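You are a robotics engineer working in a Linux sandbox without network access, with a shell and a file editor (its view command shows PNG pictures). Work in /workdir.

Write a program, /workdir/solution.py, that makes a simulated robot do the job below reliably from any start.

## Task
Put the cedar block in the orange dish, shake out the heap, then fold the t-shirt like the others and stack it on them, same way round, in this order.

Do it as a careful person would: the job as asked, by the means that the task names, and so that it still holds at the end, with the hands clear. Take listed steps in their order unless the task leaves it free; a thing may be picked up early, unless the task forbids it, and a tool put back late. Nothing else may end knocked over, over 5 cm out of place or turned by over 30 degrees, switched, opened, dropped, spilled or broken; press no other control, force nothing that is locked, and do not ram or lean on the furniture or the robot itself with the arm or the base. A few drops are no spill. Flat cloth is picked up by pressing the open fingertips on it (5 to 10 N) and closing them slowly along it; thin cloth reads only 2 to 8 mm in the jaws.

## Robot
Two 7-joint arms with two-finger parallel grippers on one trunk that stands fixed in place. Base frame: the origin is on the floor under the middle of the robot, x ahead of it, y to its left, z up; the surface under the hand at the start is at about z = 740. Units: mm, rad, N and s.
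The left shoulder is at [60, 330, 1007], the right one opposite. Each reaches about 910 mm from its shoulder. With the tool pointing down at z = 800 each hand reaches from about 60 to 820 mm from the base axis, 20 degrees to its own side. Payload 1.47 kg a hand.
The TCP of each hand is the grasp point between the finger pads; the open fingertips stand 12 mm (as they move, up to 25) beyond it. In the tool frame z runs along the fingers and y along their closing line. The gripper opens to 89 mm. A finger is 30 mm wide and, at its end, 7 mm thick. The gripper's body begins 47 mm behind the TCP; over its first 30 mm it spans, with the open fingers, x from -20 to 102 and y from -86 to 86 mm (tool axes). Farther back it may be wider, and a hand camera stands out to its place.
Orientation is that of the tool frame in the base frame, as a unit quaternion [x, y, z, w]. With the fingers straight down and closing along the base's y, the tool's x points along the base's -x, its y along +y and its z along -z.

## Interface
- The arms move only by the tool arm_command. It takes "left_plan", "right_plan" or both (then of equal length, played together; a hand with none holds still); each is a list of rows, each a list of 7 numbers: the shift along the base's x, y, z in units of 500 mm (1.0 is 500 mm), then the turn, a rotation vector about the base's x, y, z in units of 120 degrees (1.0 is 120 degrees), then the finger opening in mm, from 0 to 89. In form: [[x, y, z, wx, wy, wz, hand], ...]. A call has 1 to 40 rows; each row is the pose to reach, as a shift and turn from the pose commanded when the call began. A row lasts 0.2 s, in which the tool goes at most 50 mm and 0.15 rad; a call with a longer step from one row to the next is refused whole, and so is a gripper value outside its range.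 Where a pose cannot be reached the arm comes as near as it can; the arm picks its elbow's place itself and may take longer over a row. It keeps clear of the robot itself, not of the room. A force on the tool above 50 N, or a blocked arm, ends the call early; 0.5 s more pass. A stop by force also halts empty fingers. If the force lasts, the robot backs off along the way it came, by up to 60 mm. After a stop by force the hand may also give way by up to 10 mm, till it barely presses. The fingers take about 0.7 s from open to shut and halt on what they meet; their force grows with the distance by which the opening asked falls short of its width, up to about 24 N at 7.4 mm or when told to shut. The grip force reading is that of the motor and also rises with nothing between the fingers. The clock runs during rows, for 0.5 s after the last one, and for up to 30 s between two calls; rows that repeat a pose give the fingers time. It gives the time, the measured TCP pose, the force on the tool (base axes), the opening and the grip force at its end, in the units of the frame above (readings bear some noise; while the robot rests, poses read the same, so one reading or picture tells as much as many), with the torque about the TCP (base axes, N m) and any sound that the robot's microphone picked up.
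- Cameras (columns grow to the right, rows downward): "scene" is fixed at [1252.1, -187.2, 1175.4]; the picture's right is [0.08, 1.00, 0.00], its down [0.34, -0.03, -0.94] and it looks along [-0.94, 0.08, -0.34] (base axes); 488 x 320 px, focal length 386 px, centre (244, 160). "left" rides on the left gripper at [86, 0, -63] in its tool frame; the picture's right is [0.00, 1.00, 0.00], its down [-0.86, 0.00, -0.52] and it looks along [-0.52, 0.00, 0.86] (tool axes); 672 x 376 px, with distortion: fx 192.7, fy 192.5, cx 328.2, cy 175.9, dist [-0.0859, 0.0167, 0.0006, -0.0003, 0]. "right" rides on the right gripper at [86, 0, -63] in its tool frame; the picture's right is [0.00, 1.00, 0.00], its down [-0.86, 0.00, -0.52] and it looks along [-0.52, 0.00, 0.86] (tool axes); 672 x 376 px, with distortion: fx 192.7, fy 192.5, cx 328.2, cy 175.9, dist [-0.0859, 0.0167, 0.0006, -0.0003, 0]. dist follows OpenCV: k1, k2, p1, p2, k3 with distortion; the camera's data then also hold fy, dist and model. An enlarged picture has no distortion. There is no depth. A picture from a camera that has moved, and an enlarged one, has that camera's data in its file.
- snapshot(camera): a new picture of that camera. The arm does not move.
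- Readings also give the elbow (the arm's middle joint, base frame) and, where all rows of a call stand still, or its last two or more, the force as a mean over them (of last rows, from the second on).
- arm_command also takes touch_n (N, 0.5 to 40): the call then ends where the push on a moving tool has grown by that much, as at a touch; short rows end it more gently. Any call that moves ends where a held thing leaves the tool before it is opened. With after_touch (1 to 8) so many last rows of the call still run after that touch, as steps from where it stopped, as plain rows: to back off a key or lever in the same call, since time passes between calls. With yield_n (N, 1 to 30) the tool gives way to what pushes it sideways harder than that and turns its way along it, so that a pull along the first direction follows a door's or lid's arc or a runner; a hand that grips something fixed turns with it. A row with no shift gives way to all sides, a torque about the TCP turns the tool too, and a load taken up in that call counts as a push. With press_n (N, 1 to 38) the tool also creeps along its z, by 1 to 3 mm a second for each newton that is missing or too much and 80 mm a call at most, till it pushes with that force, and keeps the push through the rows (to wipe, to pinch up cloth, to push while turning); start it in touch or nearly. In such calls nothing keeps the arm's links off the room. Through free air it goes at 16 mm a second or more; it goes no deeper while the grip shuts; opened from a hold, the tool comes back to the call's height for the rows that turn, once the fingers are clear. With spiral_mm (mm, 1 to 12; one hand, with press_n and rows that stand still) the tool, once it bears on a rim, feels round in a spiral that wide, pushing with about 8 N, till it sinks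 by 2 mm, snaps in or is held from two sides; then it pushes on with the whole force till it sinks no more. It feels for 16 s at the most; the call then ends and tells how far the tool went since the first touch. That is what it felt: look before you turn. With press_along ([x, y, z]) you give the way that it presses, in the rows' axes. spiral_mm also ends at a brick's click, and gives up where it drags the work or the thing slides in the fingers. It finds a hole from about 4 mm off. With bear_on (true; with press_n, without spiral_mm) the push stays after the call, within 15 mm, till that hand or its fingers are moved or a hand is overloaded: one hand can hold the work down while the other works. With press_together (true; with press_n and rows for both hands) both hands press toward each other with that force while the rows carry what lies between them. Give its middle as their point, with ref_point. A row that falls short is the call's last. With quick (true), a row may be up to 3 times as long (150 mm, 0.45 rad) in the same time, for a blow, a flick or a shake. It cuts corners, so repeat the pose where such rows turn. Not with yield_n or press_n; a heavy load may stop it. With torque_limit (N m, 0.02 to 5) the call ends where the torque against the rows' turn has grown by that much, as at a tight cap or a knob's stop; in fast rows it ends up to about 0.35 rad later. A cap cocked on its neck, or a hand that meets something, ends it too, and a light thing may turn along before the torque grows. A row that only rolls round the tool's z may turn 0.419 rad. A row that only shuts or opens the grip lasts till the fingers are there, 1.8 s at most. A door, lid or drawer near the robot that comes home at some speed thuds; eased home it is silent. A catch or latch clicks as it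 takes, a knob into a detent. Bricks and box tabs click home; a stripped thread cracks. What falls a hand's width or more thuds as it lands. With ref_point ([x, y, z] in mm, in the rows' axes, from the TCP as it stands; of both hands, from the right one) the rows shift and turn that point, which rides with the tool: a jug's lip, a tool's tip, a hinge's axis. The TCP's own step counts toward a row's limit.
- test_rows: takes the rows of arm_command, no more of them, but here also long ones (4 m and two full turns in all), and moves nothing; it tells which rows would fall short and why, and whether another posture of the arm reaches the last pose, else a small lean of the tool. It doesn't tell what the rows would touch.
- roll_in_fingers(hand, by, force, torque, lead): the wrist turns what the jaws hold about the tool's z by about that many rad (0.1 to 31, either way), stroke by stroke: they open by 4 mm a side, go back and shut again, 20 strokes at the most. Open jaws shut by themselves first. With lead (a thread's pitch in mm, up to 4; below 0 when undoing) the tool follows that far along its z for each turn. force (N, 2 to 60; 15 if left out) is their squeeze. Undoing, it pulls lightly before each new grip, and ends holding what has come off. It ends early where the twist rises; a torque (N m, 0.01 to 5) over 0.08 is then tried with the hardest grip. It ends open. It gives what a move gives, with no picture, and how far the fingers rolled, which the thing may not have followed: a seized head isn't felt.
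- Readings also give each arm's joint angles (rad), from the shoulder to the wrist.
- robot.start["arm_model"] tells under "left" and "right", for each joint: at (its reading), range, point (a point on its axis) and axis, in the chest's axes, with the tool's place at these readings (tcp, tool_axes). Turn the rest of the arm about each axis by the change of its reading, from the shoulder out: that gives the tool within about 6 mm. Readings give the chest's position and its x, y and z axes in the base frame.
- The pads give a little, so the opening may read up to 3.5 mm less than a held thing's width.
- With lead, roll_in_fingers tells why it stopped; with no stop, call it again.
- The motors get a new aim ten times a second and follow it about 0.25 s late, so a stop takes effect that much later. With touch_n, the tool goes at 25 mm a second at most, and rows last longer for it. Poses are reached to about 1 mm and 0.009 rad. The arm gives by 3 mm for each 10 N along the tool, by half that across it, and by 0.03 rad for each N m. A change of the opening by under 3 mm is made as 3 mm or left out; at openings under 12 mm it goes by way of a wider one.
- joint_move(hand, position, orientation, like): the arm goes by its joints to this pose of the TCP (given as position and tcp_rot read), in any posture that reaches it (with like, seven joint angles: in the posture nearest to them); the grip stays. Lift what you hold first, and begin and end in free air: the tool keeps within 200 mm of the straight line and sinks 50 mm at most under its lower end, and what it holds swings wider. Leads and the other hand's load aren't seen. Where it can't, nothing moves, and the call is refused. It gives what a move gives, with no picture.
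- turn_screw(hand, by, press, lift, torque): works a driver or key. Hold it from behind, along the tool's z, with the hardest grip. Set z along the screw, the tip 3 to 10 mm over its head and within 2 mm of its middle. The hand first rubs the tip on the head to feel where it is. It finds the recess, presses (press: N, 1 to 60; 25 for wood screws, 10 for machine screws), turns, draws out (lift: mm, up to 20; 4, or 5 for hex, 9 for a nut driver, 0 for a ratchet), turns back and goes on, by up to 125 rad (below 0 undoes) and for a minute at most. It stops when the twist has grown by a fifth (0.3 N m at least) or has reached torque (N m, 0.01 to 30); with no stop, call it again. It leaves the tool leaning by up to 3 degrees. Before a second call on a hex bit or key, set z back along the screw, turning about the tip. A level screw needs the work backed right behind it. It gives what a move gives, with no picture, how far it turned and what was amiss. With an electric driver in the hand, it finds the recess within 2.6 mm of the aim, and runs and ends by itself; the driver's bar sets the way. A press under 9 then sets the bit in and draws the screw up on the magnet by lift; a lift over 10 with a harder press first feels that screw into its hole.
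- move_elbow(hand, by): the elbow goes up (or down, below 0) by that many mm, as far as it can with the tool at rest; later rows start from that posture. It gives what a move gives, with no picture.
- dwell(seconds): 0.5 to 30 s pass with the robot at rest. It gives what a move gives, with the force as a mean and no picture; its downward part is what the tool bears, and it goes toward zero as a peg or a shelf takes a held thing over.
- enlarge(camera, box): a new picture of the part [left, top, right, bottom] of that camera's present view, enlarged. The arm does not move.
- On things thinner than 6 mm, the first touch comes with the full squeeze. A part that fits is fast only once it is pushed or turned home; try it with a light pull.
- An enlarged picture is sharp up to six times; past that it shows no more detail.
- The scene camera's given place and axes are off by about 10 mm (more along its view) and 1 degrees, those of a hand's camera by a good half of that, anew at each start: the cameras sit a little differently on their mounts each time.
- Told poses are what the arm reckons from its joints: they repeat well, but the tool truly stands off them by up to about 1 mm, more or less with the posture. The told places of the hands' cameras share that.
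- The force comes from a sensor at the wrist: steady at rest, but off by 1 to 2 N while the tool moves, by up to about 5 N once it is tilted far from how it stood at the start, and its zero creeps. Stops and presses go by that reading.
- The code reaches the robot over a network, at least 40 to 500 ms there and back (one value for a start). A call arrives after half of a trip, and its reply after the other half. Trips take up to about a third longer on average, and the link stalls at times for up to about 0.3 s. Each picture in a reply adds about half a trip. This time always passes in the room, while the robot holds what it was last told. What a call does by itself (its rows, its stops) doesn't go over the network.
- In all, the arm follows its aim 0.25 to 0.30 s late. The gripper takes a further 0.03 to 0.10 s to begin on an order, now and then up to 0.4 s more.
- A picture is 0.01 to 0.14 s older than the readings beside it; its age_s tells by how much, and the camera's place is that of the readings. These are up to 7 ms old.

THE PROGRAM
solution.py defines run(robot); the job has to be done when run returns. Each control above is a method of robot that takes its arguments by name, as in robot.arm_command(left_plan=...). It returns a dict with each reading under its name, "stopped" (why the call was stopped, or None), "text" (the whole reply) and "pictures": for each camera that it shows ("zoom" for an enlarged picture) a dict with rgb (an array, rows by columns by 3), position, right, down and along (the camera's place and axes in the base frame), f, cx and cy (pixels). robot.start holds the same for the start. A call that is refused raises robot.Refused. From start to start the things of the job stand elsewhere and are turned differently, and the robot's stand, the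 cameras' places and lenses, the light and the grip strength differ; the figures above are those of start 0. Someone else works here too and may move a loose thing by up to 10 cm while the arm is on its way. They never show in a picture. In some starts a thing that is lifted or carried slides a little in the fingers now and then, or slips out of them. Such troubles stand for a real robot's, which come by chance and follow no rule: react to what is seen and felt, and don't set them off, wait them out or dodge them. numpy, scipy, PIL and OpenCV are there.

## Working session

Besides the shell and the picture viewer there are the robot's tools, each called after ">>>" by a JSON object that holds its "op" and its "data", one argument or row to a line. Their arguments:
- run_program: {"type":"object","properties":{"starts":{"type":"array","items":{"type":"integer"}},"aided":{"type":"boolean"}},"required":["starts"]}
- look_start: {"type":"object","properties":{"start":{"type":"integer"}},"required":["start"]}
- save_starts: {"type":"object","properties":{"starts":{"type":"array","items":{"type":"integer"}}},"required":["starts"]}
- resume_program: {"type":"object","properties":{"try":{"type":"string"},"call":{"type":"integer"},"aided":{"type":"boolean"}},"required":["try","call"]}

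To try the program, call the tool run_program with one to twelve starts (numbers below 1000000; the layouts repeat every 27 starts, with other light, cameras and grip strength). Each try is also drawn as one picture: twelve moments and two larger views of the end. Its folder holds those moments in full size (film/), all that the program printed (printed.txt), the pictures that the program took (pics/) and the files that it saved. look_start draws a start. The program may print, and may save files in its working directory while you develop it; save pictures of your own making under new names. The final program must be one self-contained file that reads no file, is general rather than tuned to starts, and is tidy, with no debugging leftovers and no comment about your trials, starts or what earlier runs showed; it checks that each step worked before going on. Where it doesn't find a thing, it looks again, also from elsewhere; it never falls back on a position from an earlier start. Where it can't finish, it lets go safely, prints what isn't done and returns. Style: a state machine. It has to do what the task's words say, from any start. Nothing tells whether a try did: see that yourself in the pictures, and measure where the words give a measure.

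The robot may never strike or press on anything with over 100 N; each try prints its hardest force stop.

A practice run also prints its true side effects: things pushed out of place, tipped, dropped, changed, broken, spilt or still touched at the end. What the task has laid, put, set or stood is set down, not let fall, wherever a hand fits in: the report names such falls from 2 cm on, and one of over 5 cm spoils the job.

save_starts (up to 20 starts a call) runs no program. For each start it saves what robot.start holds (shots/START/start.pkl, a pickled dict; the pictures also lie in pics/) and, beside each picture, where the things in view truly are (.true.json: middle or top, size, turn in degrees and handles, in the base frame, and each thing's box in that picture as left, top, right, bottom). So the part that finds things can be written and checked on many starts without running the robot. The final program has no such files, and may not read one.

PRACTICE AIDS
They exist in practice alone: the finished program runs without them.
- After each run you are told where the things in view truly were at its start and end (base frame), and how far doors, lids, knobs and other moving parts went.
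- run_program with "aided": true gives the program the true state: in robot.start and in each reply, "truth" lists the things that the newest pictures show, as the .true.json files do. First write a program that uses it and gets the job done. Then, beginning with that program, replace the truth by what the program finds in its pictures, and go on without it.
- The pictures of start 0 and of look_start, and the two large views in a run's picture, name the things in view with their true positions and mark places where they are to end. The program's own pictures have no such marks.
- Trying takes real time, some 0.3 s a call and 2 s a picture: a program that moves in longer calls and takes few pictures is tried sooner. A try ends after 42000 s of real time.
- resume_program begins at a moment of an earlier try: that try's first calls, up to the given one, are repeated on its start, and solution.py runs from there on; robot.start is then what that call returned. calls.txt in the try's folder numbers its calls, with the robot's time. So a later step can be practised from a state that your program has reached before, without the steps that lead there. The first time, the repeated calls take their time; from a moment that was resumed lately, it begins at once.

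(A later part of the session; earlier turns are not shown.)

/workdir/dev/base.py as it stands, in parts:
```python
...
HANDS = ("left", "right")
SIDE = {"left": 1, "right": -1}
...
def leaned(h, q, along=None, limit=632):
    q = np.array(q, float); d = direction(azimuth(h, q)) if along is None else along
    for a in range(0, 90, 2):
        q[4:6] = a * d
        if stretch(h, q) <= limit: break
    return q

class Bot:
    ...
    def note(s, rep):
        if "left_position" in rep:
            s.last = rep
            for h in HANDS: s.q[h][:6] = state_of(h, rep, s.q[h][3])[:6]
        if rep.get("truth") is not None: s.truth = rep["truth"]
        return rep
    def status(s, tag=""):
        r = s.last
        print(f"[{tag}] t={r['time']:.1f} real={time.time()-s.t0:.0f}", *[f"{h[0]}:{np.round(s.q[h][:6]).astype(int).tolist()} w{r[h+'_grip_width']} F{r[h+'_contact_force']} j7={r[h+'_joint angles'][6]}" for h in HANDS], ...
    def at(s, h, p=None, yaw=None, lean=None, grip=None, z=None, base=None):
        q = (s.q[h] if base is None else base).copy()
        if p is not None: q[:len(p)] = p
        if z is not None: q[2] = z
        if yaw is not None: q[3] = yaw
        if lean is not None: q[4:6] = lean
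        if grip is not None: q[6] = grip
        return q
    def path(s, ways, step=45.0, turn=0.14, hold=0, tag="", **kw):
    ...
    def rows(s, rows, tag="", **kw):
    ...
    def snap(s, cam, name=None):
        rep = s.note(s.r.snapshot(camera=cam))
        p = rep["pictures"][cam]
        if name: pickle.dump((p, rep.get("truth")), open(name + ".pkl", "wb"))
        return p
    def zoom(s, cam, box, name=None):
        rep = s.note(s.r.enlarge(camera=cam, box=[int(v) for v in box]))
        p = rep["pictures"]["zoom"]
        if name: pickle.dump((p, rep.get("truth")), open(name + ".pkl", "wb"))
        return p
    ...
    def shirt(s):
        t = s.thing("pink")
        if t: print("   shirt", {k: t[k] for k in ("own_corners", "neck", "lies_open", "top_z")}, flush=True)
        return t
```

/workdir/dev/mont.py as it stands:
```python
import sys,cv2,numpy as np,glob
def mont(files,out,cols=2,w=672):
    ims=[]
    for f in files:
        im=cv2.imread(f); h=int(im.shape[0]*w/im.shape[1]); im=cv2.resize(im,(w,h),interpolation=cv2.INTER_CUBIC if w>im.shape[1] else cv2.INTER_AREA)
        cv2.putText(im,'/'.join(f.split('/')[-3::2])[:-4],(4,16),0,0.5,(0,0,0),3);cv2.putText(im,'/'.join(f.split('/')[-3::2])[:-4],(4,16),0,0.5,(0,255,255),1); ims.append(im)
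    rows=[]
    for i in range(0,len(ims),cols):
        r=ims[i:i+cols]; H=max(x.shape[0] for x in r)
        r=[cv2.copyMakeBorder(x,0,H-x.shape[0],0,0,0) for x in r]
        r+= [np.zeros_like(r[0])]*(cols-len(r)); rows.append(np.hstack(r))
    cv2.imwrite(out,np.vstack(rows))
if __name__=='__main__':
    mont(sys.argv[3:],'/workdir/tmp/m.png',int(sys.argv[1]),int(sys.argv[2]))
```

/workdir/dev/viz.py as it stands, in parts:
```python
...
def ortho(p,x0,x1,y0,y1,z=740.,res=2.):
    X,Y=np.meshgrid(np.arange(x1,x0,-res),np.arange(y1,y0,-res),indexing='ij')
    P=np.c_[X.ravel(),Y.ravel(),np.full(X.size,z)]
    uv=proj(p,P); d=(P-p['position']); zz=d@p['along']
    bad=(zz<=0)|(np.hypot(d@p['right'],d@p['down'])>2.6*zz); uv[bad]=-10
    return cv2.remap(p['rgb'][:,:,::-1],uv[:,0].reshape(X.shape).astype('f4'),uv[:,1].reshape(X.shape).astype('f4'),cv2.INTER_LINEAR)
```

>>> {"op": "run_program", "data": {
  "starts": [0,3,13,19],
  "aided": true
}}

```text
start 0: the program ran to its end; ended at 19 s after 12 calls; force stops 0; side effects: none; picture: runs/006_start0/film.png
truly, at the start (base frame, mm): cedar block middle [355.0, -492.0, 796.0], turned 170.0 degrees; orange dish top [574.0, -469.0, 743.0], turned -89.0 degrees; pink daisy t-shirt middle [627.0, 205.0, 772.0], its own corners (two of the hem, then the upper outer ends) [[632.0, 125.0, 741.0], [623.0, 198.0, 741.0], [725.0, 255.0, 741.0], [551.0, 149.0, 741.0]], the middle of its top edge [648.0, 289.0, 745.0], 21% lying open; folded teal t-shirt middle [354.0, -491.0, 776.0], turned -98.0 degrees; folded yellow t-shirt middle [352.0, -493.0, 755.0], turned -101.0 degrees; shirt tray middle [351.0, -487.0, 744.0], turned -100.0 degrees; orange dish middle [574.0, -469.0, 748.0], turned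 -89.0 degrees
truly, at the end (base frame, mm): cedar block middle [355.0, -492.0, 796.0], turned 170.0 degrees; orange dish top [574.0, -469.0, 743.0], turned -89.0 degrees; pink daisy t-shirt middle [627.0, 205.0, 772.0], its own corners (two of the hem, then the upper outer ends) [[632.0, 125.0, 741.0], [623.0, 198.0, 741.0], [725.0, 255.0, 741.0], [551.0, 149.0, 741.0]], the middle of its top edge [648.0, 289.0, 745.0], 21% lying open
[start] t=0.0 real=0 l:[504, 84, 1107, 0, 0, 0] w88.8 F[0.0, 0.0, 0.0] j7=-2.599 r:[436, -271, 1019, 0, 0, 0] w88.8 F[0.0, 0.0, 0.0] j7=-2.36 
variant 0
right [551.87918001 143.96767823 900.         -96.47989941   0.
   0.          30.        ] 623.0081824658363
left [719.08594498 248.54415304 900.         225.70731937   0.
   0.          30.        ] 604.5345957565897
[over] t=6.7 real=29 l:[681, 221, 978, 187, 0, 0] w39.1 F[0.0, 0.0, -0.1] j7=0.276 r:[530, 67, 963, -79, 0, 0] w39.6 F[-0.2, -0.1, 0.1] j7=-0.541  right hand out of reach, approached as far as the arm can: row 3 (row 3: joint 1 at its end (1 is at the shoulder); short by 6.0 mm and 0.017 rad)
[down] t=8.8 real=42 l:[689, 226, 935, 194, 0, 0] w30.0 F[0.1, 0.1, 0.0] j7=0.394 r:[532, 67, 958, -79, 0, 0] w29.5 F[0.0, 0.2, 0.1] j7=-0.518  right hand out of reach, approached as far as the arm can: row 1 (row 1: joint 1 at its end (1 is at the shoulder); short by 38.0 mm and 0.052 rad)
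[pinch] t=12.6 real=57 l:[689, 226, 894, 194, 0, 0] w0.0 F[0.0, 0.0, -0.1] j7=0.393 r:[532, 68, 913, -79, 0, 0] w0.0 F[-0.2, 0.1, 0.1] j7=-0.492 
[lift] t=16.0 real=108 l:[595, 208, 1068, 232, 3, -1] w0.0 F[0.0, -0.1, 0.2] j7=1.117 r:[516, -88, 1076, -85, 2, 1] w0.0 F[-0.5, -0.1, -0.1] j7=-0.538 
   shirt {'own_corners': [[632.0, 125.0, 741.0], [623.0, 198.0, 741.0], [725.0, 255.0, 741.0], [551.0, 149.0, 741.0]], 'neck': [648.0, 289.0, 745.0], 'lies_open': 0.21, 'top_z': 851.0}
[lift] t=18.3 real=120 l:[501, 188, 1239, 270, 6, -2] w0.0 F[0.2, -0.1, -0.5] j7=1.883 r:[500, -241, 1240, -90, 4, 1] w0.0 F[0.0, 0.2, 0.1] j7=-0.777 
   shirt {'own_corners': [[632.0, 125.0, 741.0], [623.0, 198.0, 741.0], [725.0, 255.0, 741.0], [551.0, 149.0, 741.0]], 'neck': [648.0, 289.0, 745.0], 'lies_open': 0.21, 'top_z': 851.0}

start 3: the program ran to its end; ended at 28 s after 14 calls; force stops 0; side effects: daisy tee is still touched; picture: runs/006_start3/film.png
truly, at the start (base frame, mm): cedar block middle [334.0, -359.0, 796.0], turned 180.0 degrees; orange dish top [564.0, -398.0, 743.0], turned -105.0 degrees; pink daisy t-shirt middle [531.0, 282.0, 772.0], its own corners (two of the hem, then the upper outer ends) [[540.0, 203.0, 741.0], [527.0, 275.0, 741.0], [626.0, 338.0, 741.0], [457.0, 223.0, 741.0]], the middle of its top edge [548.0, 367.0, 745.0], 20% lying open; orange dish middle [564.0, -398.0, 748.0], turned -105.0 degrees; folded teal t-shirt middle [333.0, -358.0, 776.0], turned -89.0 degrees; folded yellow t-shirt middle [332.0, -355.0, 755.0], turned -91.0 degrees; shirt tray middle [330.0, -355.0, 744.0], turned -90.0 degrees
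truly, at the end (base frame, mm): cedar block middle [334.0, -359.0, 796.0], turned 180.0 degrees; orange dish top [564.0, -398.0, 743.0], turned -105.0 degrees; pink daisy t-shirt middle [488.0, 86.0, 1148.0], its own corners (two of the hem, then the upper outer ends) [[512.0, -51.0, 966.0], [525.0, 217.0, 979.0], [479.0, 315.0, 1215.0], [476.0, -108.0, 1218.0]], the middle of its top edge [479.0, 105.0, 1139.0], 16% lying open
[start] t=0.0 real=0 l:[431, 169, 1048, 0, 0, 0] w89.0 F[0.0, 0.0, 0.0] j7=-2.674 r:[547, -293, 1009, 0, 0, 0] w89.0 F[0.0, 0.0, 0.0] j7=-2.742 
variant 1
right [ 452.40595916  225.90472336  900.         -183.75358842    0.
    0.           40.        ] 620.4515010873278
left [620.83994849 319.24503731 900.         138.43363036   0.
   0.          40.        ] 504.747235611149
[over] t=7.3 real=31 l:[620, 320, 880, 139, 0, 0] w40.0 F[-0.1, -0.1, -0.1] j7=-0.853 r:[452, 226, 880, -184, 0, 0] w39.7 F[-0.2, 0.2, -0.3] j7=1.227 
[down] t=9.9 real=74 l:[623, 318, 768, 139, 0, 0] w40.6 F[-1.0, 0.2, 6.6] j7=-0.913 r:[453, 228, 769, -184, 0, 0] w40.3 F[-0.8, 1.1, 4.9] j7=1.255 
[pinch] t=18.4 real=341 l:[623, 318, 767, 138, 0, 0] w3.8 F[-0.3, -1.2, 7.3] j7=-0.922 r:[453, 228, 769, -184, 1, 0] w8.3 F[0.3, 0.6, 7.4] j7=1.26 
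[lift] t=22.1 real=430 l:[550, 319, 1001, 114, 0, 0] w3.5 F[0.1, 0.1, -0.4] j7=-1.136 r:[465, 56, 1000, -227, 3, 2] w4.5 F[0.0, 0.1, -0.1] j7=1.688 
   shirt {'own_corners': [[499.0, 58.0, 742.0], [504.0, 243.0, 742.0], [546.0, 329.0, 974.0], [474.0, 48.0, 975.0]], 'neck': [510.0, 182.0, 833.0], 'lies_open': 0.18, 'top_z': 994.0}
[lift] t=25.0 real=496 l:[479, 308, 1240, 89, 0, -1] w3.5 F[0.2, -18.0, 0.0] j7=-1.536 r:[476, -100, 1241, -269, 7, 5] w3.8 F[-0.8, 18.0, 0.1] j7=2.051 
   shirt {'own_corners': [[505.0, -50.0, 965.0], [512.0, 217.0, 977.0], [480.0, 317.0, 1214.0], [479.0, -108.0, 1215.0]], 'neck': [492.0, 97.0, 1140.0], 'lies_open': 0.15, 'top_z': 1233.0}
[stretch] t=27.1 real=545 l:[478, 308, 1241, 89, 0, -2] w3.5 F[0.2, -8.2, -0.2] j7=-1.548 r:[473, -100, 1244, -268, 7, 6] w3.5 F[-0.3, 7.9, -0.3] j7=2.032 stopped in row 3 (left hand): the force on the tool changed by as much
   shirt {'own_corners': [[510.0, -50.0, 966.0], [526.0, 217.0, 979.0], [479.0, 315.0, 1215.0], [476.0, -108.0, 1218.0]], 'neck': [478.0, 105.0, 1140.0], 'lies_open': 0.16, 'top_z': 1231.0}

start 13: the program ran to its end; ended at 21 s after 14 calls; force stops 0; side effects: daisy tee is still touched; picture: runs/006_start13/film.png
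truly, at the start (base frame, mm): cedar block middle [363.0, -434.0, 796.0], turned -175.0 degrees; orange dish top [567.0, -404.0, 743.0], turned -87.0 degrees; pink daisy t-shirt middle [567.0, 263.0, 772.0], its own corners (two of the hem, then the upper outer ends) [[588.0, 186.0, 741.0], [565.0, 255.0, 741.0], [653.0, 332.0, 741.0], [504.0, 193.0, 741.0]], the middle of its top edge [572.0, 349.0, 745.0], 20% lying open; folded teal t-shirt middle [362.0, -433.0, 776.0], turned -83.0 degrees; folded yellow t-shirt middle [362.0, -426.0, 755.0], turned -86.0 degrees; shirt tray middle [359.0, -431.0, 744.0], turned -85.0 degrees; orange dish middle [567.0, -404.0, 748.0], turned -87.0 degrees
truly, at the end (base frame, mm): cedar block middle [363.0, -434.0, 796.0], turned -175.0 degrees; orange dish top [567.0, -404.0, 743.0], turned -87.0 degrees; pink daisy t-shirt middle [514.0, 34.0, 1136.0], its own corners (two of the hem, then the upper outer ends) [[514.0, -102.0, 943.0], [528.0, 185.0, 952.0], [514.0, 284.0, 1210.0], [508.0, -211.0, 1206.0]], the middle of its top edge [490.0, 44.0, 1152.0], 16% lying open
[start] t=0.0 real=0 l:[381, 87, 1091, 0, 0, 0] w88.8 F[0.0, 0.0, 0.0] j7=-2.452 r:[423, -186, 1081, 0, 0, 0] w88.8 F[0.0, 0.0, 0.0] j7=-2.435 
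variant 2
right [491.71126823 186.11859287 900.         -85.77106019   0.
   0.          40.        ] 613.0684266605717
left [661.32721069 317.37215758 900.         236.41615859   0.
   0.          40.        ] 543.790390615231
[over] t=7.7 real=37 l:[662, 317, 880, 236, 0, 0] w41.2 F[0.0, 0.1, 0.2] j7=0.82 r:[492, 186, 880, -86, 0, 0] w40.0 F[0.1, 0.1, 0.2] j7=-1.038 
[down] t=9.7 real=99 l:[661, 317, 767, 237, 0, 0] w38.8 F[-0.2, 0.1, 2.6] j7=0.773 r:[493, 187, 769, -86, 1, 0] w40.4 F[0.4, -0.5, 6.5] j7=-1.077 
[pinch] t=13.4 real=227 l:[662, 318, 767, 237, 0, 0] w2.4 F[-1.0, 0.9, 6.7] j7=0.775 r:[493, 187, 770, -86, 1, 0] w2.8 F[0.5, -0.2, 7.6] j7=-1.08 
[lift] t=16.3 real=291 l:[584, 281, 1000, 253, 2, -1] w2.4 F[0.1, -0.1, -0.6] j7=1.292 r:[499, 0, 1000, -88, 2, 1] w2.4 F[0.1, 0.2, -0.3] j7=-1.187 
   shirt {'own_corners': [[586.0, 117.0, 741.0], [549.0, 174.0, 742.0], [591.0, 286.0, 968.0], [496.0, 6.0, 966.0]], 'neck': [498.0, 222.0, 834.0], 'lies_open': 0.23, 'top_z': 991.0}
[lift] t=18.5 real=330 l:[509, 243, 1238, 270, 4, -1] w2.4 F[0.4, -0.7, -1.4] j7=1.752 r:[509, -186, 1240, -90, 6, 2] w2.4 F[-0.3, 0.3, -0.1] j7=-1.367 
   shirt {'own_corners': [[518.0, -99.0, 907.0], [500.0, 184.0, 954.0], [515.0, 250.0, 1208.0], [507.0, -178.0, 1206.0]], 'neck': [472.0, 69.0, 1140.0], 'lies_open': 0.19, 'top_z': 1231.0}
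[stretch] t=21.2 real=376 l:[509, 280, 1240, 270, 4, -1] w2.4 F[0.0, -2.8, -0.6] j7=1.677 r:[509, -221, 1240, -90, 6, 2] w2.4 F[-0.2, 2.7, 0.0] j7=-1.377 stopped in row 10 (left hand): the force on the tool changed by as muc
   shirt {'own_corners': [[515.0, -102.0, 946.0], [524.0, 186.0, 955.0], [514.0, 284.0, 1210.0], [508.0, -211.0, 1206.0]], 'neck': [486.0, 44.0, 1155.0], 'lies_open': 0.16, 'top_z': 1235.0}

start 19: the program ran to its end; ended at 12 s after 11 calls; force stops 0; side effects: none; picture: runs/006_start19/film.png
truly, at the start (base frame, mm): cedar block middle [408.0, -375.0, 796.0], turned 176.0 degrees; orange dish top [620.0, -415.0, 743.0], turned -80.0 degrees; pink daisy t-shirt middle [587.0, 274.0, 772.0], its own corners (two of the hem, then the upper outer ends) [[579.0, 195.0, 741.0], [583.0, 268.0, 741.0], [693.0, 307.0, 741.0], [503.0, 232.0, 741.0]], the middle of its top edge [623.0, 353.0, 745.0], 20% lying open; folded teal t-shirt middle [407.0, -374.0, 776.0], turned -92.0 degrees; folded yellow t-shirt middle [405.0, -374.0, 755.0], turned -95.0 degrees; shirt tray middle [404.0, -371.0, 744.0], turned -94.0 degrees; orange dish middle [620.0, -415.0, 748.0], turned -80.0 degrees
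truly, at the end (base frame, mm): cedar block middle [408.0, -375.0, 796.0], turned 176.0 degrees; orange dish top [620.0, -415.0, 743.0], turned -80.0 degrees; pink daisy t-shirt middle [587.0, 274.0, 771.0], its own corners (two of the hem, then the upper outer ends) [[579.0, 195.0, 741.0], [583.0, 268.0, 741.0], [693.0, 307.0, 741.0], [503.0, 232.0, 741.0]], the middle of its top edge [623.0, 353.0, 745.0], 20% lying open
[start] t=0.0 real=0 l:[436, 154, 1048, 0, 0, 0] w88.7 F[0.0, 0.0, 0.0] j7=-2.658 r:[429, -244, 1014, 0, 0, 0] w88.7 F[0.0, 0.0, 0.0] j7=-2.309 
variant 3
right [503.00189892 227.33208113 900.         -61.94223013   0.
   0.          30.        ] 651.1755976515536
left [684.88503798 300.91510346 900.          80.24498865   0.
   0.          30.        ] 567.1136461260735
[over] t=2.5 real=11 l:[617, 262, 976, 58, 0, 0] w46.4 F[-0.6, -0.1, 0.0] j7=-2.089 r:[481, 89, 969, -44, 0, 0] w46.1 F[0.1, -0.3, 0.0] j7=-1.038  right hand out of reach, approached as far as the arm can: row 8 (row 8: joint 1 at its end (1 is at the shoulder); short by 10.0 mm and 0.017 rad)
[down] t=4.0 real=22 l:[628, 268, 942, 62, 0, 0] w30.4 F[-0.3, 0.0, 0.0] j7=-2.059 r:[481, 89, 968, -44, 0, 0] w29.9 F[0.2, 0.0, 0.1] j7=-1.049  right hand out of reach, approached as far as the arm can: row 1 (row 1: joint 1 at its end (1 is at the shoulder); short by 40.0 mm and 0.052 rad)
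[pinch] t=6.6 real=34 l:[628, 268, 915, 62, 0, 0] w0.0 F[-0.6, -0.2, 0.1] j7=-2.066 r:[482, 89, 941, -44, 0, 0] w0.0 F[0.1, -0.4, 0.2] j7=-1.03 
[lift] t=9.5 real=133 l:[591, 286, 1078, 76, 5, 0] w0.0 F[-0.1, -0.3, 0.0] j7=-1.773 r:[518, -18, 1092, -67, 8, 4] w0.0 F[0.0, 0.1, 0.1] j7=-0.819 
   shirt {'own_corners': [[579.0, 195.0, 741.0], [583.0, 268.0, 741.0], [693.0, 307.0, 741.0], [503.0, 232.0, 741.0]], 'neck': [623.0, 353.0, 745.0], 'lies_open': 0.2, 'top_z': 847.0}
[lift] t=11.9 real=146 l:[554, 303, 1240, 90, 10, 0] w0.0 F[0.0, -0.2, 0.1] j7=-1.531 r:[554, -126, 1239, -90, 15, 6] w0.0 F[0.1, -0.1, 0.3] j7=-0.735 
   shirt {'own_corners': [[579.0, 195.0, 741.0], [583.0, 268.0, 741.0], [693.0, 307.0, 741.0], [503.0, 232.0, 741.0]], 'neck': [623.0, 353.0, 745.0], 'lies_open': 0.2, 'top_z': 847.0}
```

```bash
cd /workdir; for R in $(ls -d runs/* | tail -4); do echo $R; stat -c '%y %n' $R/solution.py $R/printed.txt; cut -c1-330 $R/printed.txt; done
```

```text
runs/006_start0
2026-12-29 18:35:07.275494922 +0000 runs/006_start0/solution.py
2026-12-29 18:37:10.164862279 +0000 runs/006_start0/printed.txt
[start] t=0.0 real=0 l:[504, 84, 1107, 0, 0, 0] w88.8 F[0.0, 0.0, 0.0] j7=-2.599 r:[436, -271, 1019, 0, 0, 0] w88.8 F[0.0, 0.0, 0.0] j7=-2.36 
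variant 0
right [551.87918001 143.96767823 900.         -96.47989941   0.
   0.          30.        ] 623.0081824658363
left [719.08594498 248.54415304 900.         225.70731937   0.
   0.          30.        ] 604.5345957565897
[over] t=6.7 real=29 l:[681, 221, 978, 187, 0, 0] w39.1 F[0.0, 0.0, -0.1] j7=0.276 r:[530, 67, 963, -79, 0, 0] w39.6 F[-0.2, -0.1, 0.1] j7=-0.541  right hand out of reach, approached as far as the arm can: row 3 (row 3: joint 1 at its end (1 is at the shoulder); short by 6.0 mm and 0.017 rad)
[down] t=8.8 real=42 l:[689, 226, 935, 194, 0, 0] w30.0 F[0.1, 0.1, 0.0] j7=0.394 r:[532, 67, 958, -79, 0, 0] w29.5 F[0.0, 0.2, 0.1] j7=-0.518  right hand out of reach, approached as far as the arm can: row 1 (row 1: joint 1 at its end (1 is at the shoulder); short by 38.0 mm and 0.052 rad)
[pinch] t=12.6 real=57 l:[689, 226, 894, 194, 0, 0] w0.0 F[0.0, 0.0, -0.1] j7=0.393 r:[532, 68, 913, -79, 0, 0] w0.0 F[-0.2, 0.1, 0.1] j7=-0.492 
[lift] t=16.0 real=108 l:[595, 208, 1068, 232, 3, -1] w0.0 F[0.0, -0.1, 0.2] j7=1.117 r:[516, -88, 1076, -85, 2, 1] w0.0 F[-0.5, -0.1, -0.1] j7=-0.538 
   shirt {'own_corners': [[632.0, 125.0, 741.0], [623.0, 198.0, 741.0], [725.0, 255.0, 741.0], [551.0, 149.0, 741.0]], 'neck': [648.0, 289.0, 745.0], 'lies_open': 0.21, 'top_z': 851.0}
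[lift] t=18.3 real=120 l:[501, 188, 1239, 270, 6, -2] w0.0 F[0.2, -0.1, -0.5] j7=1.883 r:[500, -241, 1240, -90, 4, 1] w0.0 F[0.0, 0.2, 0.1] j7=-0.777 
   shirt {'own_corners': [[632.0, 125.0, 741.0], [623.0, 198.0, 741.0], [725.0, 255.0, 741.0], [551.0, 149.0, 741.0]], 'neck': [648.0, 289.0, 745.0], 'lies_open': 0.21, 'top_z': 851.0}
runs/006_start13
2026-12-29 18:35:07.991899134 +0000 runs/006_start13/solution.py
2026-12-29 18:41:27.137804630 +0000 runs/006_start13/printed.txt
[start] t=0.0 real=0 l:[381, 87, 1091, 0, 0, 0] w88.8 F[0.0, 0.0, 0.0] j7=-2.452 r:[423, -186, 1081, 0, 0, 0] w88.8 F[0.0, 0.0, 0.0] j7=-2.435 
variant 2
right [491.71126823 186.11859287 900.         -85.77106019   0.
   0.          40.        ] 613.0684266605717
left [661.32721069 317.37215758 900.         236.41615859   0.
   0.          40.        ] 543.790390615231
[over] t=7.7 real=37 l:[662, 317, 880, 236, 0, 0] w41.2 F[0.0, 0.1, 0.2] j7=0.82 r:[492, 186, 880, -86, 0, 0] w40.0 F[0.1, 0.1, 0.2] j7=-1.038 
[down] t=9.7 real=99 l:[661, 317, 767, 237, 0, 0] w38.8 F[-0.2, 0.1, 2.6] j7=0.773 r:[493, 187, 769, -86, 1, 0] w40.4 F[0.4, -0.5, 6.5] j7=-1.077 
[pinch] t=13.4 real=227 l:[662, 318, 767, 237, 0, 0] w2.4 F[-1.0, 0.9, 6.7] j7=0.775 r:[493, 187, 770, -86, 1, 0] w2.8 F[0.5, -0.2, 7.6] j7=-1.08 
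[lift] t=16.3 real=291 l:[584, 281, 1000, 253, 2, -1] w2.4 F[0.1, -0.1, -0.6] j7=1.292 r:[499, 0, 1000, -88, 2, 1] w2.4 F[0.1, 0.2, -0.3] j7=-1.187 
   shirt {'own_corners': [[586.0, 117.0, 741.0], [549.0, 174.0, 742.0], [591.0, 286.0, 968.0], [496.0, 6.0, 966.0]], 'neck': [498.0, 222.0, 834.0], 'lies_open': 0.23, 'top_z': 991.0}
[lift] t=18.5 real=330 l:[509, 243, 1238, 270, 4, -1] w2.4 F[0.4, -0.7, -1.4] j7=1.752 r:[509, -186, 1240, -90, 6, 2] w2.4 F[-0.3, 0.3, -0.1] j7=-1.367 
   shirt {'own_corners': [[518.0, -99.0, 907.0], [500.0, 184.0, 954.0], [515.0, 250.0, 1208.0], [507.0, -178.0, 1206.0]], 'neck': [472.0, 69.0, 1140.0], 'lies_open': 0.19, 'top_z': 1231.0}
[stretch] t=21.2 real=376 l:[509, 280, 1240, 270, 4, -1] w2.4 F[0.0, -2.8, -0.6] j7=1.677 r:[509, -221, 1240, -90, 6, 2] w2.4 F[-0.2, 2.7, 0.0] j7=-1.377 stopped in row 10 (left hand): the force on the tool changed by as muc
   shirt {'own_corners': [[515.0, -102.0, 946.0], [524.0, 186.0, 955.0], [514.0, 284.0, 1210.0], [508.0, -211.0, 1206.0]], 'neck': [486.0, 44.0, 1155.0], 'lies_open': 0.16, 'top_z': 1235.0}
runs/006_start19
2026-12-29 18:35:07.891186002 +0000 runs/006_start19/solution.py
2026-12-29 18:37:36.564420734 +0000 runs/006_start19/printed.txt
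[start] t=0.0 real=0 l:[436, 154, 1048, 0, 0, 0] w88.7 F[0.0, 0.0, 0.0] j7=-2.658 r:[429, -244, 1014, 0, 0, 0] w88.7 F[0.0, 0.0, 0.0] j7=-2.309 
variant 3
right [503.00189892 227.33208113 900.         -61.94223013   0.
   0.          30.        ] 651.1755976515536
left [684.88503798 300.91510346 900.          80.24498865   0.
   0.          30.        ] 567.1136461260735
[over] t=2.5 real=11 l:[617, 262, 976, 58, 0, 0] w46.4 F[-0.6, -0.1, 0.0] j7=-2.089 r:[481, 89, 969, -44, 0, 0] w46.1 F[0.1, -0.3, 0.0] j7=-1.038  right hand out of reach, approached as far as the arm can: row 8 (row 8: joint 1 at its end (1 is at the shoulder); short by 10.0 mm and 0.017 rad)
[down] t=4.0 real=22 l:[628, 268, 942, 62, 0, 0] w30.4 F[-0.3, 0.0, 0.0] j7=-2.059 r:[481, 89, 968, -44, 0, 0] w29.9 F[0.2, 0.0, 0.1] j7=-1.049  right hand out of reach, approached as far as the arm can: row 1 (row 1: joint 1 at its end (1 is at the shoulder); short by 40.0 mm and 0.052 rad)
[pinch] t=6.6 real=34 l:[628, 268, 915, 62, 0, 0] w0.0 F[-0.6, -0.2, 0.1] j7=-2.066 r:[482, 89, 941, -44, 0, 0] w0.0 F[0.1, -0.4, 0.2] j7=-1.03 
[lift] t=9.5 real=133 l:[591, 286, 1078, 76, 5, 0] w0.0 F[-0.1, -0.3, 0.0] j7=-1.773 r:[518, -18, 1092, -67, 8, 4] w0.0 F[0.0, 0.1, 0.1] j7=-0.819 
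   shirt {'own_corners': [[579.0, 195.0, 741.0], [583.0, 268.0, 741.0], [693.0, 307.0, 741.0], [503.0, 232.0, 741.0]], 'neck': [623.0, 353.0, 745.0], 'lies_open': 0.2, 'top_z': 847.0}
[lift] t=11.9 real=146 l:[554, 303, 1240, 90, 10, 0] w0.0 F[0.0, -0.2, 0.1] j7=-1.531 r:[554, -126, 1239, -90, 15, 6] w0.0 F[0.1, -0.1, 0.3] j7=-0.735 
   shirt {'own_corners': [[579.0, 195.0, 741.0], [583.0, 268.0, 741.0], [693.0, 307.0, 741.0], [503.0, 232.0, 741.0]], 'neck': [623.0, 353.0, 745.0], 'lies_open': 0.2, 'top_z': 847.0}
runs/006_start3
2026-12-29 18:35:07.275759502 +0000 runs/006_start3/solution.py
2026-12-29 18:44:21.450271708 +0000 runs/006_start3/printed.txt
[start] t=0.0 real=0 l:[431, 169, 1048, 0, 0, 0] w89.0 F[0.0, 0.0, 0.0] j7=-2.674 r:[547, -293, 1009, 0, 0, 0] w89.0 F[0.0, 0.0, 0.0] j7=-2.742 
variant 1
right [ 452.40595916  225.90472336  900.         -183.75358842    0.
    0.           40.        ] 620.4515010873278
left [620.83994849 319.24503731 900.         138.43363036   0.
   0.          40.        ] 504.747235611149
[over] t=7.3 real=31 l:[620, 320, 880, 139, 0, 0] w40.0 F[-0.1, -0.1, -0.1] j7=-0.853 r:[452, 226, 880, -184, 0, 0] w39.7 F[-0.2, 0.2, -0.3] j7=1.227 
[down] t=9.9 real=74 l:[623, 318, 768, 139, 0, 0] w40.6 F[-1.0, 0.2, 6.6] j7=-0.913 r:[453, 228, 769, -184, 0, 0] w40.3 F[-0.8, 1.1, 4.9] j7=1.255 
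[pinch] t=18.4 real=341 l:[623, 318, 767, 138, 0, 0] w3.8 F[-0.3, -1.2, 7.3] j7=-0.922 r:[453, 228, 769, -184, 1, 0] w8.3 F[0.3, 0.6, 7.4] j7=1.26 
[lift] t=22.1 real=430 l:[550, 319, 1001, 114, 0, 0] w3.5 F[0.1, 0.1, -0.4] j7=-1.136 r:[465, 56, 1000, -227, 3, 2] w4.5 F[0.0, 0.1, -0.1] j7=1.688 
   shirt {'own_corners': [[499.0, 58.0, 742.0], [504.0, 243.0, 742.0], [546.0, 329.0, 974.0], [474.0, 48.0, 975.0]], 'neck': [510.0, 182.0, 833.0], 'lies_open': 0.18, 'top_z': 994.0}
[lift] t=25.0 real=496 l:[479, 308, 1240, 89, 0, -1] w3.5 F[0.2, -18.0, 0.0] j7=-1.536 r:[476, -100, 1241, -269, 7, 5] w3.8 F[-0.8, 18.0, 0.1] j7=2.051 
   shirt {'own_corners': [[505.0, -50.0, 965.0], [512.0, 217.0, 977.0], [480.0, 317.0, 1214.0], [479.0, -108.0, 1215.0]], 'neck': [492.0, 97.0, 1140.0], 'lies_open': 0.15, 'top_z': 1233.0}
[stretch] t=27.1 real=545 l:[478, 308, 1241, 89, 0, -2] w3.5 F[0.2, -8.2, -0.2] j7=-1.548 r:[473, -100, 1244, -268, 7, 6] w3.5 F[-0.3, 7.9, -0.3] j7=2.032 stopped in row 3 (left hand): the force on the tool changed by as much
   shirt {'own_corners': [[510.0, -50.0, 966.0], [526.0, 217.0, 979.0], [479.0, 315.0, 1215.0], [476.0, -108.0, 1218.0]], 'neck': [478.0, 105.0, 1140.0], 'lies_open': 0.16, 'top_z': 1231.0}
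```

```bash
cd /workdir; python3 dev/mont.py 4 380 runs/006_start3/pics/0{0[1-9],1}*.png runs/006_start13/pics/0{0[1-9],1}*.png; ls runs/006_start3/pics/*.png
```

```text
runs/006_start3/pics/000_left.png
runs/006_start3/pics/000_right.png
runs/006_start3/pics/000_scene.png
runs/006_start3/pics/004_left.png
runs/006_start3/pics/005_right.png
runs/006_start3/pics/009_left.png
runs/006_start3/pics/010_right.png
runs/006_start3/pics/012_scene.png
runs/006_start3/pics/014_scene.png
runs/006_start3/pics/016_scene.png
```

View /workdir/tmp/m.png

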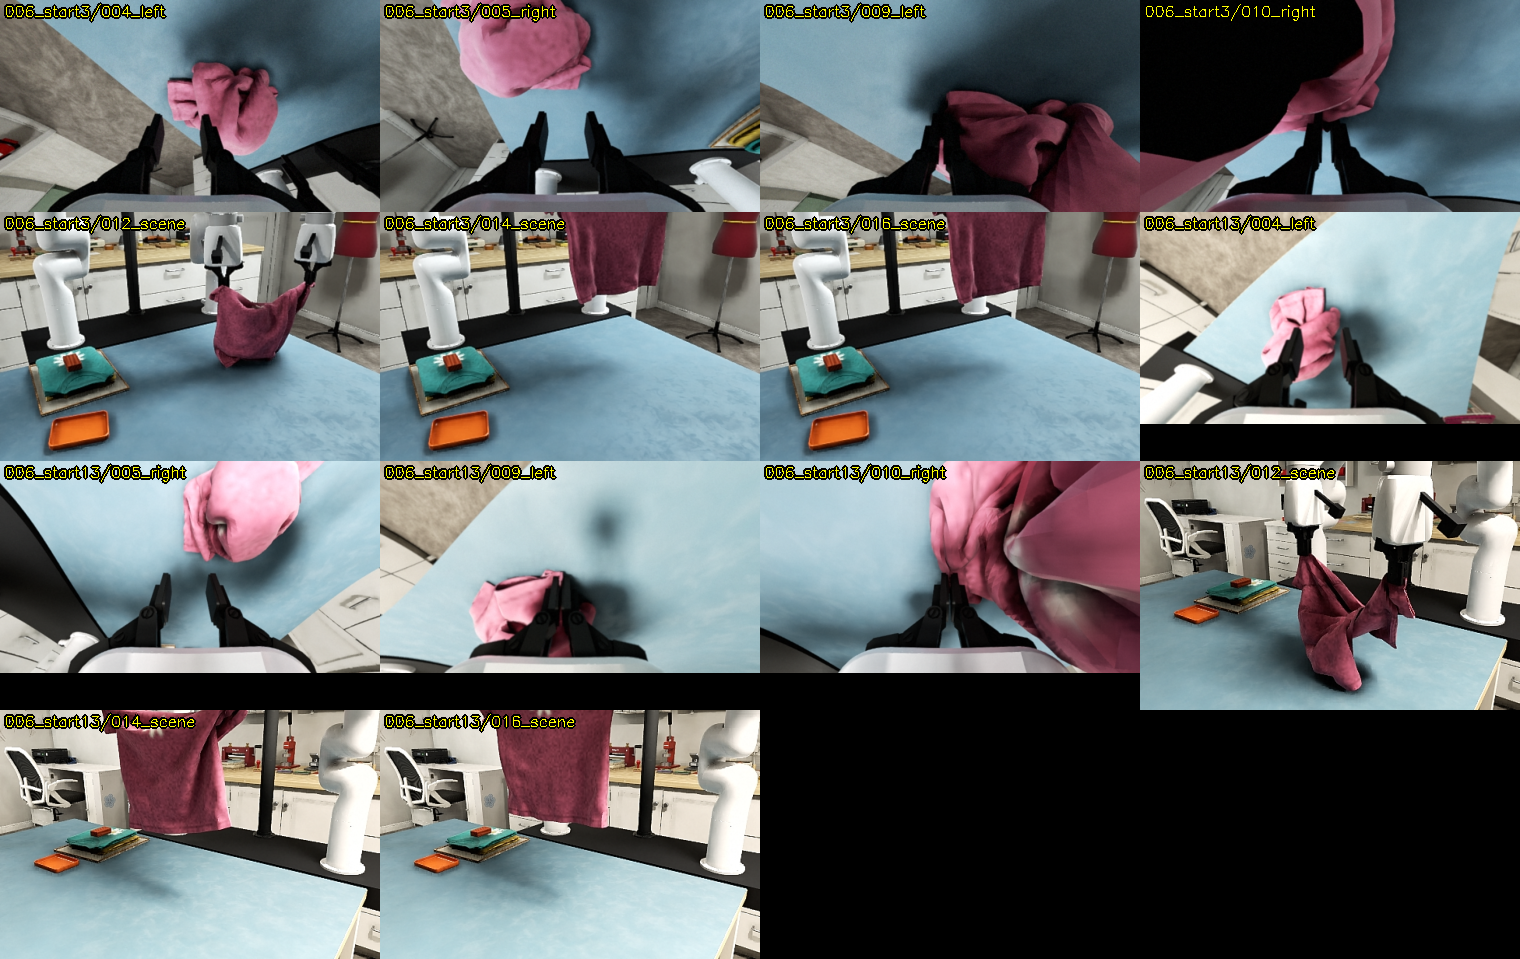

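```bash
cd /workdir; cat > dev/e4.py <<'E'
def run(robot):
    b = Bot(robot); b.status("start")
    b.snap("left", "l0"); b.snap("right", "r0")
    q = {h: b.q[h].copy() for h in HANDS}
    b.path({h: [q[h] + [0, -4 * SIDE[h], -180, 0, 0, 0, 0]] for h in HANDS}, tag="lower")
    b.zoom("scene", [200, 0, 440, 160], "s0"); b.shirt()
    q = {h: b.q[h].copy() for h in HANDS}
    b.rows({h: [q[h] + [dx, 0, dz, 0, 0, 0, 0] for dx, dz in [(0, 120), (0, 120), (0, 0), (0, 120), (0, 0), (0, 120), (0, 0), (0, 0)]] for h in HANDS}, "shake", quick=True)
    b.zoom("scene", [200, 0, 440, 160], "s1"); b.shirt()
    A = {h: leaned(h, b.at(h, [680, q[h][1], 1040]), limit=615) for h in HANDS}
    B = {h: b.at(h, [330, q[h][1], 800], lean=(0, 0)) for h in HANDS}
    b.path({h: [A[h], B[h], b.at(h, base=B[h], z=772) + [-60, 0, 0, 0, 0, 0, 0]] for h in HANDS}, tag="lay")
    b.snap("scene", "s2"); b.shirt()
    b.path({h: [b.at(h, grip=40)] for h in HANDS}, hold=1, tag="open")
    b.path({h: [b.at(h, z=850), b.at(h, [400, q[h][1], 1100])] for h in HANDS}, tag="up")
    b.snap("scene", "s3"); b.shirt()
    b.snap("left", "l3"); b.snap("right", "r3")
    b.note(robot.dwell(seconds=2)); b.status()
    b.note(robot.dwell(seconds=2)); b.status()
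E
cat dev/base.py dev/e4.py > solution.py; cat runs/006_start13/calls.txt | tail -3
```

```text
12 18.6 s snapshot
13 21.2 s arm_command
14 21.3 s snapshot
```

View /workdir/runs/006_start13/film.png

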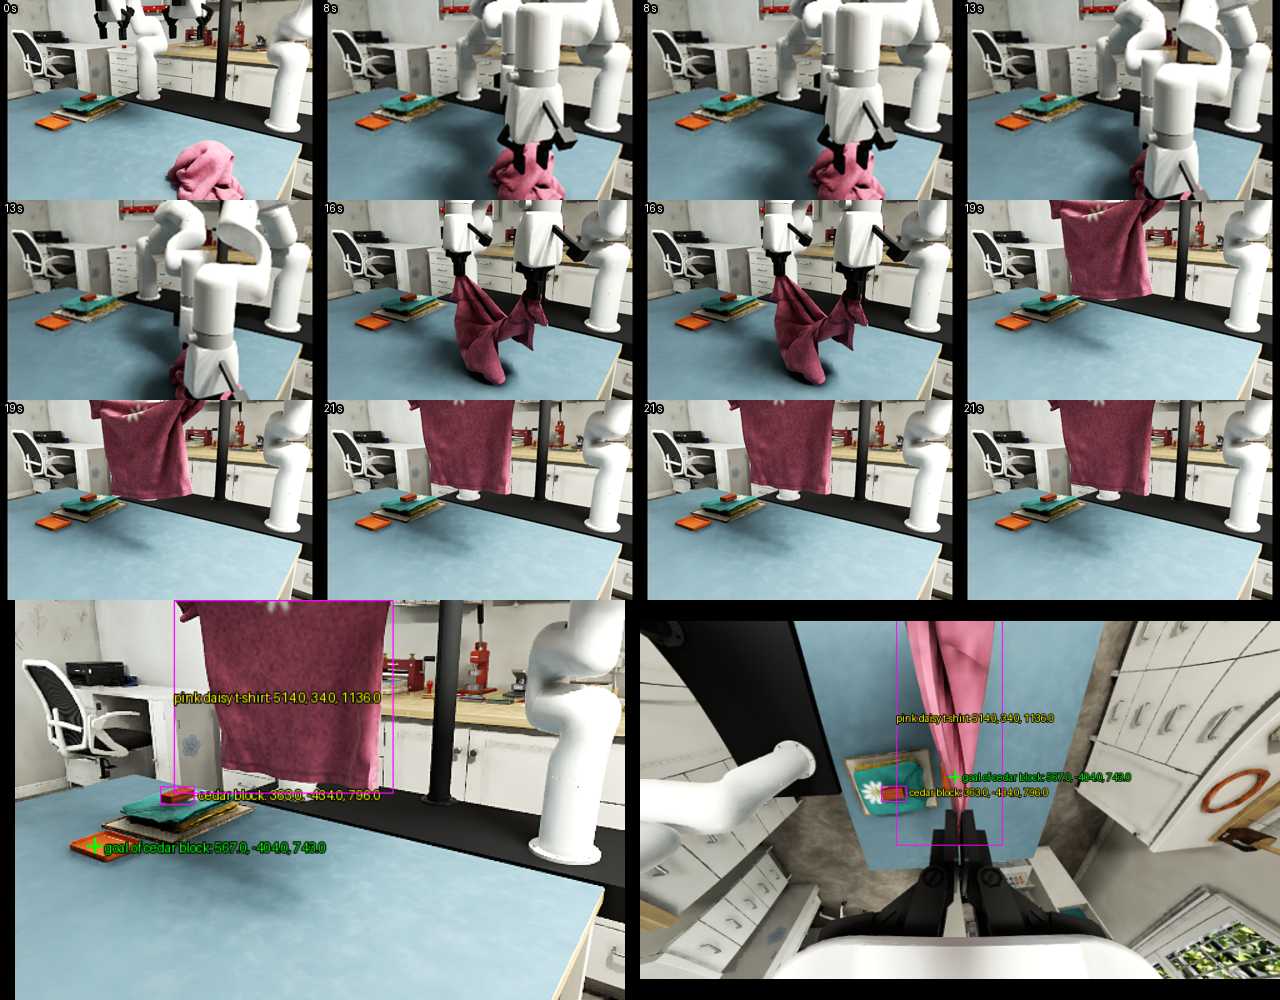

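>>> {"op": "resume_program", "data": {
  "try": "runs/006_start13",
  "call": 14,
  "aided": true
}}

```text
start 13: the program ran to its end; ended at 40 s after 15 calls; force stops 0; side effects: none; picture: runs/007_start13/film.png
truly, at the start (base frame, mm): cedar block middle [363.0, -434.0, 796.0], turned -175.0 degrees; orange dish top [567.0, -404.0, 743.0], turned -87.0 degrees; pink daisy t-shirt middle [567.0, 263.0, 772.0], its own corners (two of the hem, then the upper outer ends) [[588.0, 186.0, 741.0], [565.0, 255.0, 741.0], [653.0, 332.0, 741.0], [504.0, 193.0, 741.0]], the middle of its top edge [572.0, 349.0, 745.0], 20% lying open; folded teal t-shirt middle [362.0, -433.0, 776.0], turned -83.0 degrees; folded yellow t-shirt middle [362.0, -426.0, 755.0], turned -86.0 degrees; shirt tray middle [359.0, -431.0, 744.0], turned -85.0 degrees; orange dish middle [567.0, -404.0, 748.0], turned -87.0 degrees
truly, at the end (base frame, mm): cedar block middle [363.0, -434.0, 796.0], turned -175.0 degrees; orange dish top [567.0, -404.0, 743.0], turned -87.0 degrees; pink daisy t-shirt middle [345.0, 12.0, 747.0], its own corners (two of the hem, then the upper outer ends) [[552.0, -125.0, 742.0], [506.0, 197.0, 750.0], [279.0, 230.0, 741.0], [271.0, -212.0, 741.0]], the middle of its top edge [327.0, 27.0, 742.0], 67% lying open; folded teal t-shirt middle [362.0, -433.0, 776.0], turned -83.0 degrees; folded yellow t-shirt middle [362.0, -426.0, 755.0], turned -86.0 degrees; shirt tray middle [359.0, -431.0, 744.0], turned -85.0 degrees; orange dish middle [567.0, -404.0, 748.0], turned -87.0 degrees
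[start] t=21.3 real=0 l:[509, 280, 1240, 270, 4, -1] w2.4 F[0.0, -2.7, -0.5] j7=1.677 r:[509, -221, 1240, -90, 6, 2] w2.4 F[-0.2, 2.7, -0.1] j7=-1.377 
[lower] t=23.3 real=47 l:[509, 276, 1061, 270, 4, -1] w2.4 F[-0.1, -1.7, -0.2] j7=1.763 r:[509, -217, 1060, -90, 6, 2] w2.4 F[-0.3, 2.2, -0.4] j7=-1.091 
   shirt {'own_corners': [[514.0, -104.0, 761.0], [520.0, 188.0, 770.0], [514.0, 280.0, 1030.0], [508.0, -208.0, 1027.0]], 'neck': [488.0, 44.0, 968.0], 'lies_open': 0.16, 'top_z': 1054.0}
[shake] t=25.7 real=99 l:[509, 275, 1061, 270, 4, -1] w2.4 F[-0.2, -1.6, -0.1] j7=1.758 r:[509, -217, 1062, -90, 6, 2] w2.4 F[-0.2, 1.8, -0.2] j7=-1.089 
   shirt {'own_corners': [[559.0, -122.0, 766.0], [552.0, 190.0, 777.0], [515.0, 280.0, 1031.0], [507.0, -207.0, 1029.0]], 'neck': [495.0, 45.0, 975.0], 'lies_open': 0.2, 'top_z': 1058.0}
[lay] t=30.2 real=197 l:[270, 276, 771, 270, 0, 0] w2.4 F[0.6, -2.0, 0.2] j7=2.082 r:[271, -218, 771, -90, 0, 0] w2.4 F[0.3, 2.0, 1.3] j7=-1.689 
   shirt {'own_corners': [[542.0, -122.0, 742.0], [525.0, 199.0, 751.0], [277.0, 281.0, 745.0], [267.0, -208.0, 740.0]], 'neck': [328.0, 44.0, 742.0], 'lies_open': 0.67, 'top_z': 768.0}
[open] t=32.0 real=233 l:[270, 277, 771, 270, 0, 0] w39.6 F[0.2, 0.1, -0.3] j7=2.08 r:[270, -218, 771, -90, 0, 0] w39.6 F[-0.3, 0.1, 0.2] j7=-1.691 
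[up] t=34.5 real=252 l:[400, 276, 1100, 270, 0, 0] w39.6 F[-0.1, 0.0, 0.0] j7=1.915 r:[400, -218, 1100, -90, 0, 0] w39.6 F[0.1, 0.0, 0.1] j7=-1.674 
   shirt {'own_corners': [[552.0, -125.0, 742.0], [506.0, 197.0, 750.0], [279.0, 230.0, 741.0], [271.0, -212.0, 741.0]], 'neck': [327.0, 27.0, 742.0], 'lies_open': 0.67, 'top_z': 772.0}
[] t=37.5 real=261 l:[400, 276, 1099, 270, 0, 0] w39.6 F[-0.2, -0.2, -0.4] j7=1.916 r:[400, -217, 1100, -90, 0, 0] w39.6 F[-0.2, 0.2, 0.0] j7=-1.674 
[] t=40.1 real=267 l:[400, 276, 1099, 270, 0, 0] w39.6 F[0.0, 0.1, -0.2] j7=1.916 r:[400, -217, 1100, -90, 0, 0] w39.6 F[-0.2, 0.2, 0.1] j7=-1.674
```

```bash
cd /workdir; R=$(ls -d runs/* | tail -1); echo $R;  python3 dev/mont.py 3 500 $(ls $R/pics/*.png | grep -v 000_)
```

```text
runs/007_start13
```

View /workdir/tmp/m.png

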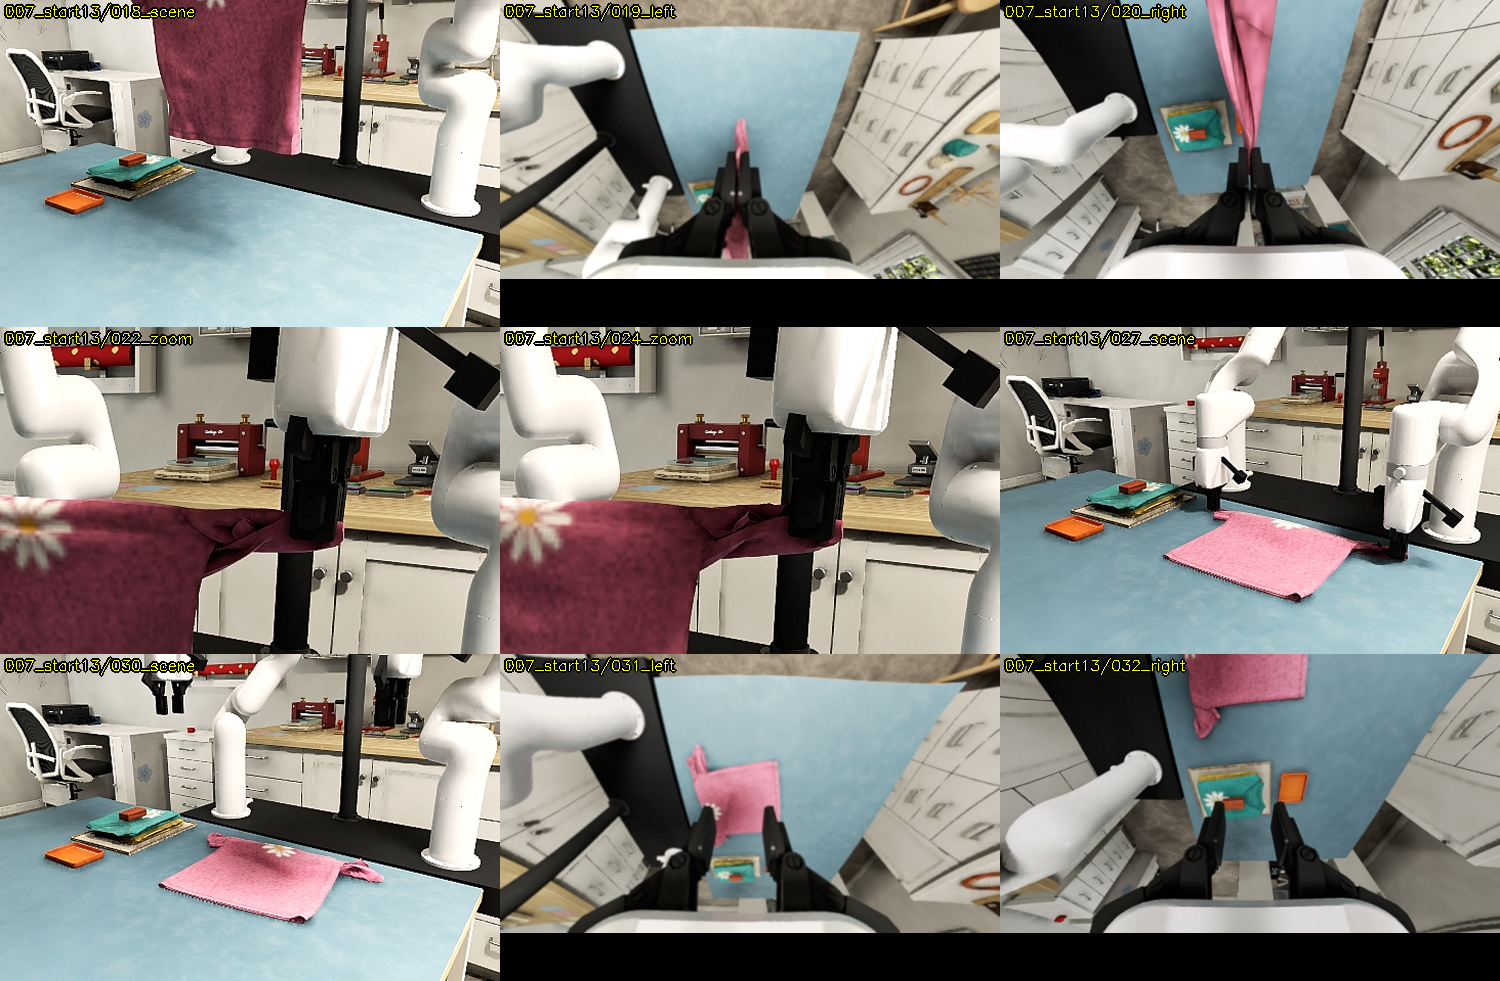

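```bash
cd /workdir; cat >> dev/viz.py <<'E'
def grid(im,x1,y1,res,step=100):
    im=np.ascontiguousarray(im)
    for x in range(-2000,2000,step):
        r=int((x1-x)/res); c=int((y1-x)/res)
        if 0<=r<im.shape[0]: cv2.line(im,(0,r),(8,r),(0,255,255),1); cv2.putText(im,str(x),(8,r+4),0,0.35,(0,255,255),1)
        if 0<=c<im.shape[1]: cv2.line(im,(c,0),(c,8),(0,255,255),1); cv2.putText(im,str(x),(c-10,18),0,0.35,(0,255,255),1)
        for y in range(-2000,2000,step):
            c=int((y1-y)/res)
            if 0<=r<im.shape[0] and 0<=c<im.shape[1]: cv2.circle(im,(c,r),1,(0,255,255),-1)
    return im
def top(f,x0,x1,y0,y1,res=1.,z=743):
    p,T=pickle.load(open(f,'rb'))
    im=grid(ortho(p,x0,x1,y0,y1,z,res),x1,y1,res)
    for t in T or []:
        if 'own_corners' in t:
            for n,q in zip(['h0','h1','s2','s3','N'],t['own_corners']+[t['neck']]):
                q=(int((y1-q[1])/res),int((x1-q[0])/res)); cv2.circle(im,q,3,(0,255,0),1); cv2.putText(im,n,q,0,0.4,(0,255,0),1)
    return im
E
python3 - <<'E'
import sys; sys.path.insert(0,'dev')
from viz import *
cv2.imwrite('tmp/m.png',np.hstack([top(f'runs/007_start13/{n}.pkl',200,650,-300,350) for n in ('l3','s3')]))
E
tail -4 runs/007_start13/calls.txt
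```

```text
26 34.7 s snapshot
27 34.9 s snapshot
28 37.5 s dwell
29 40.1 s dwell
```

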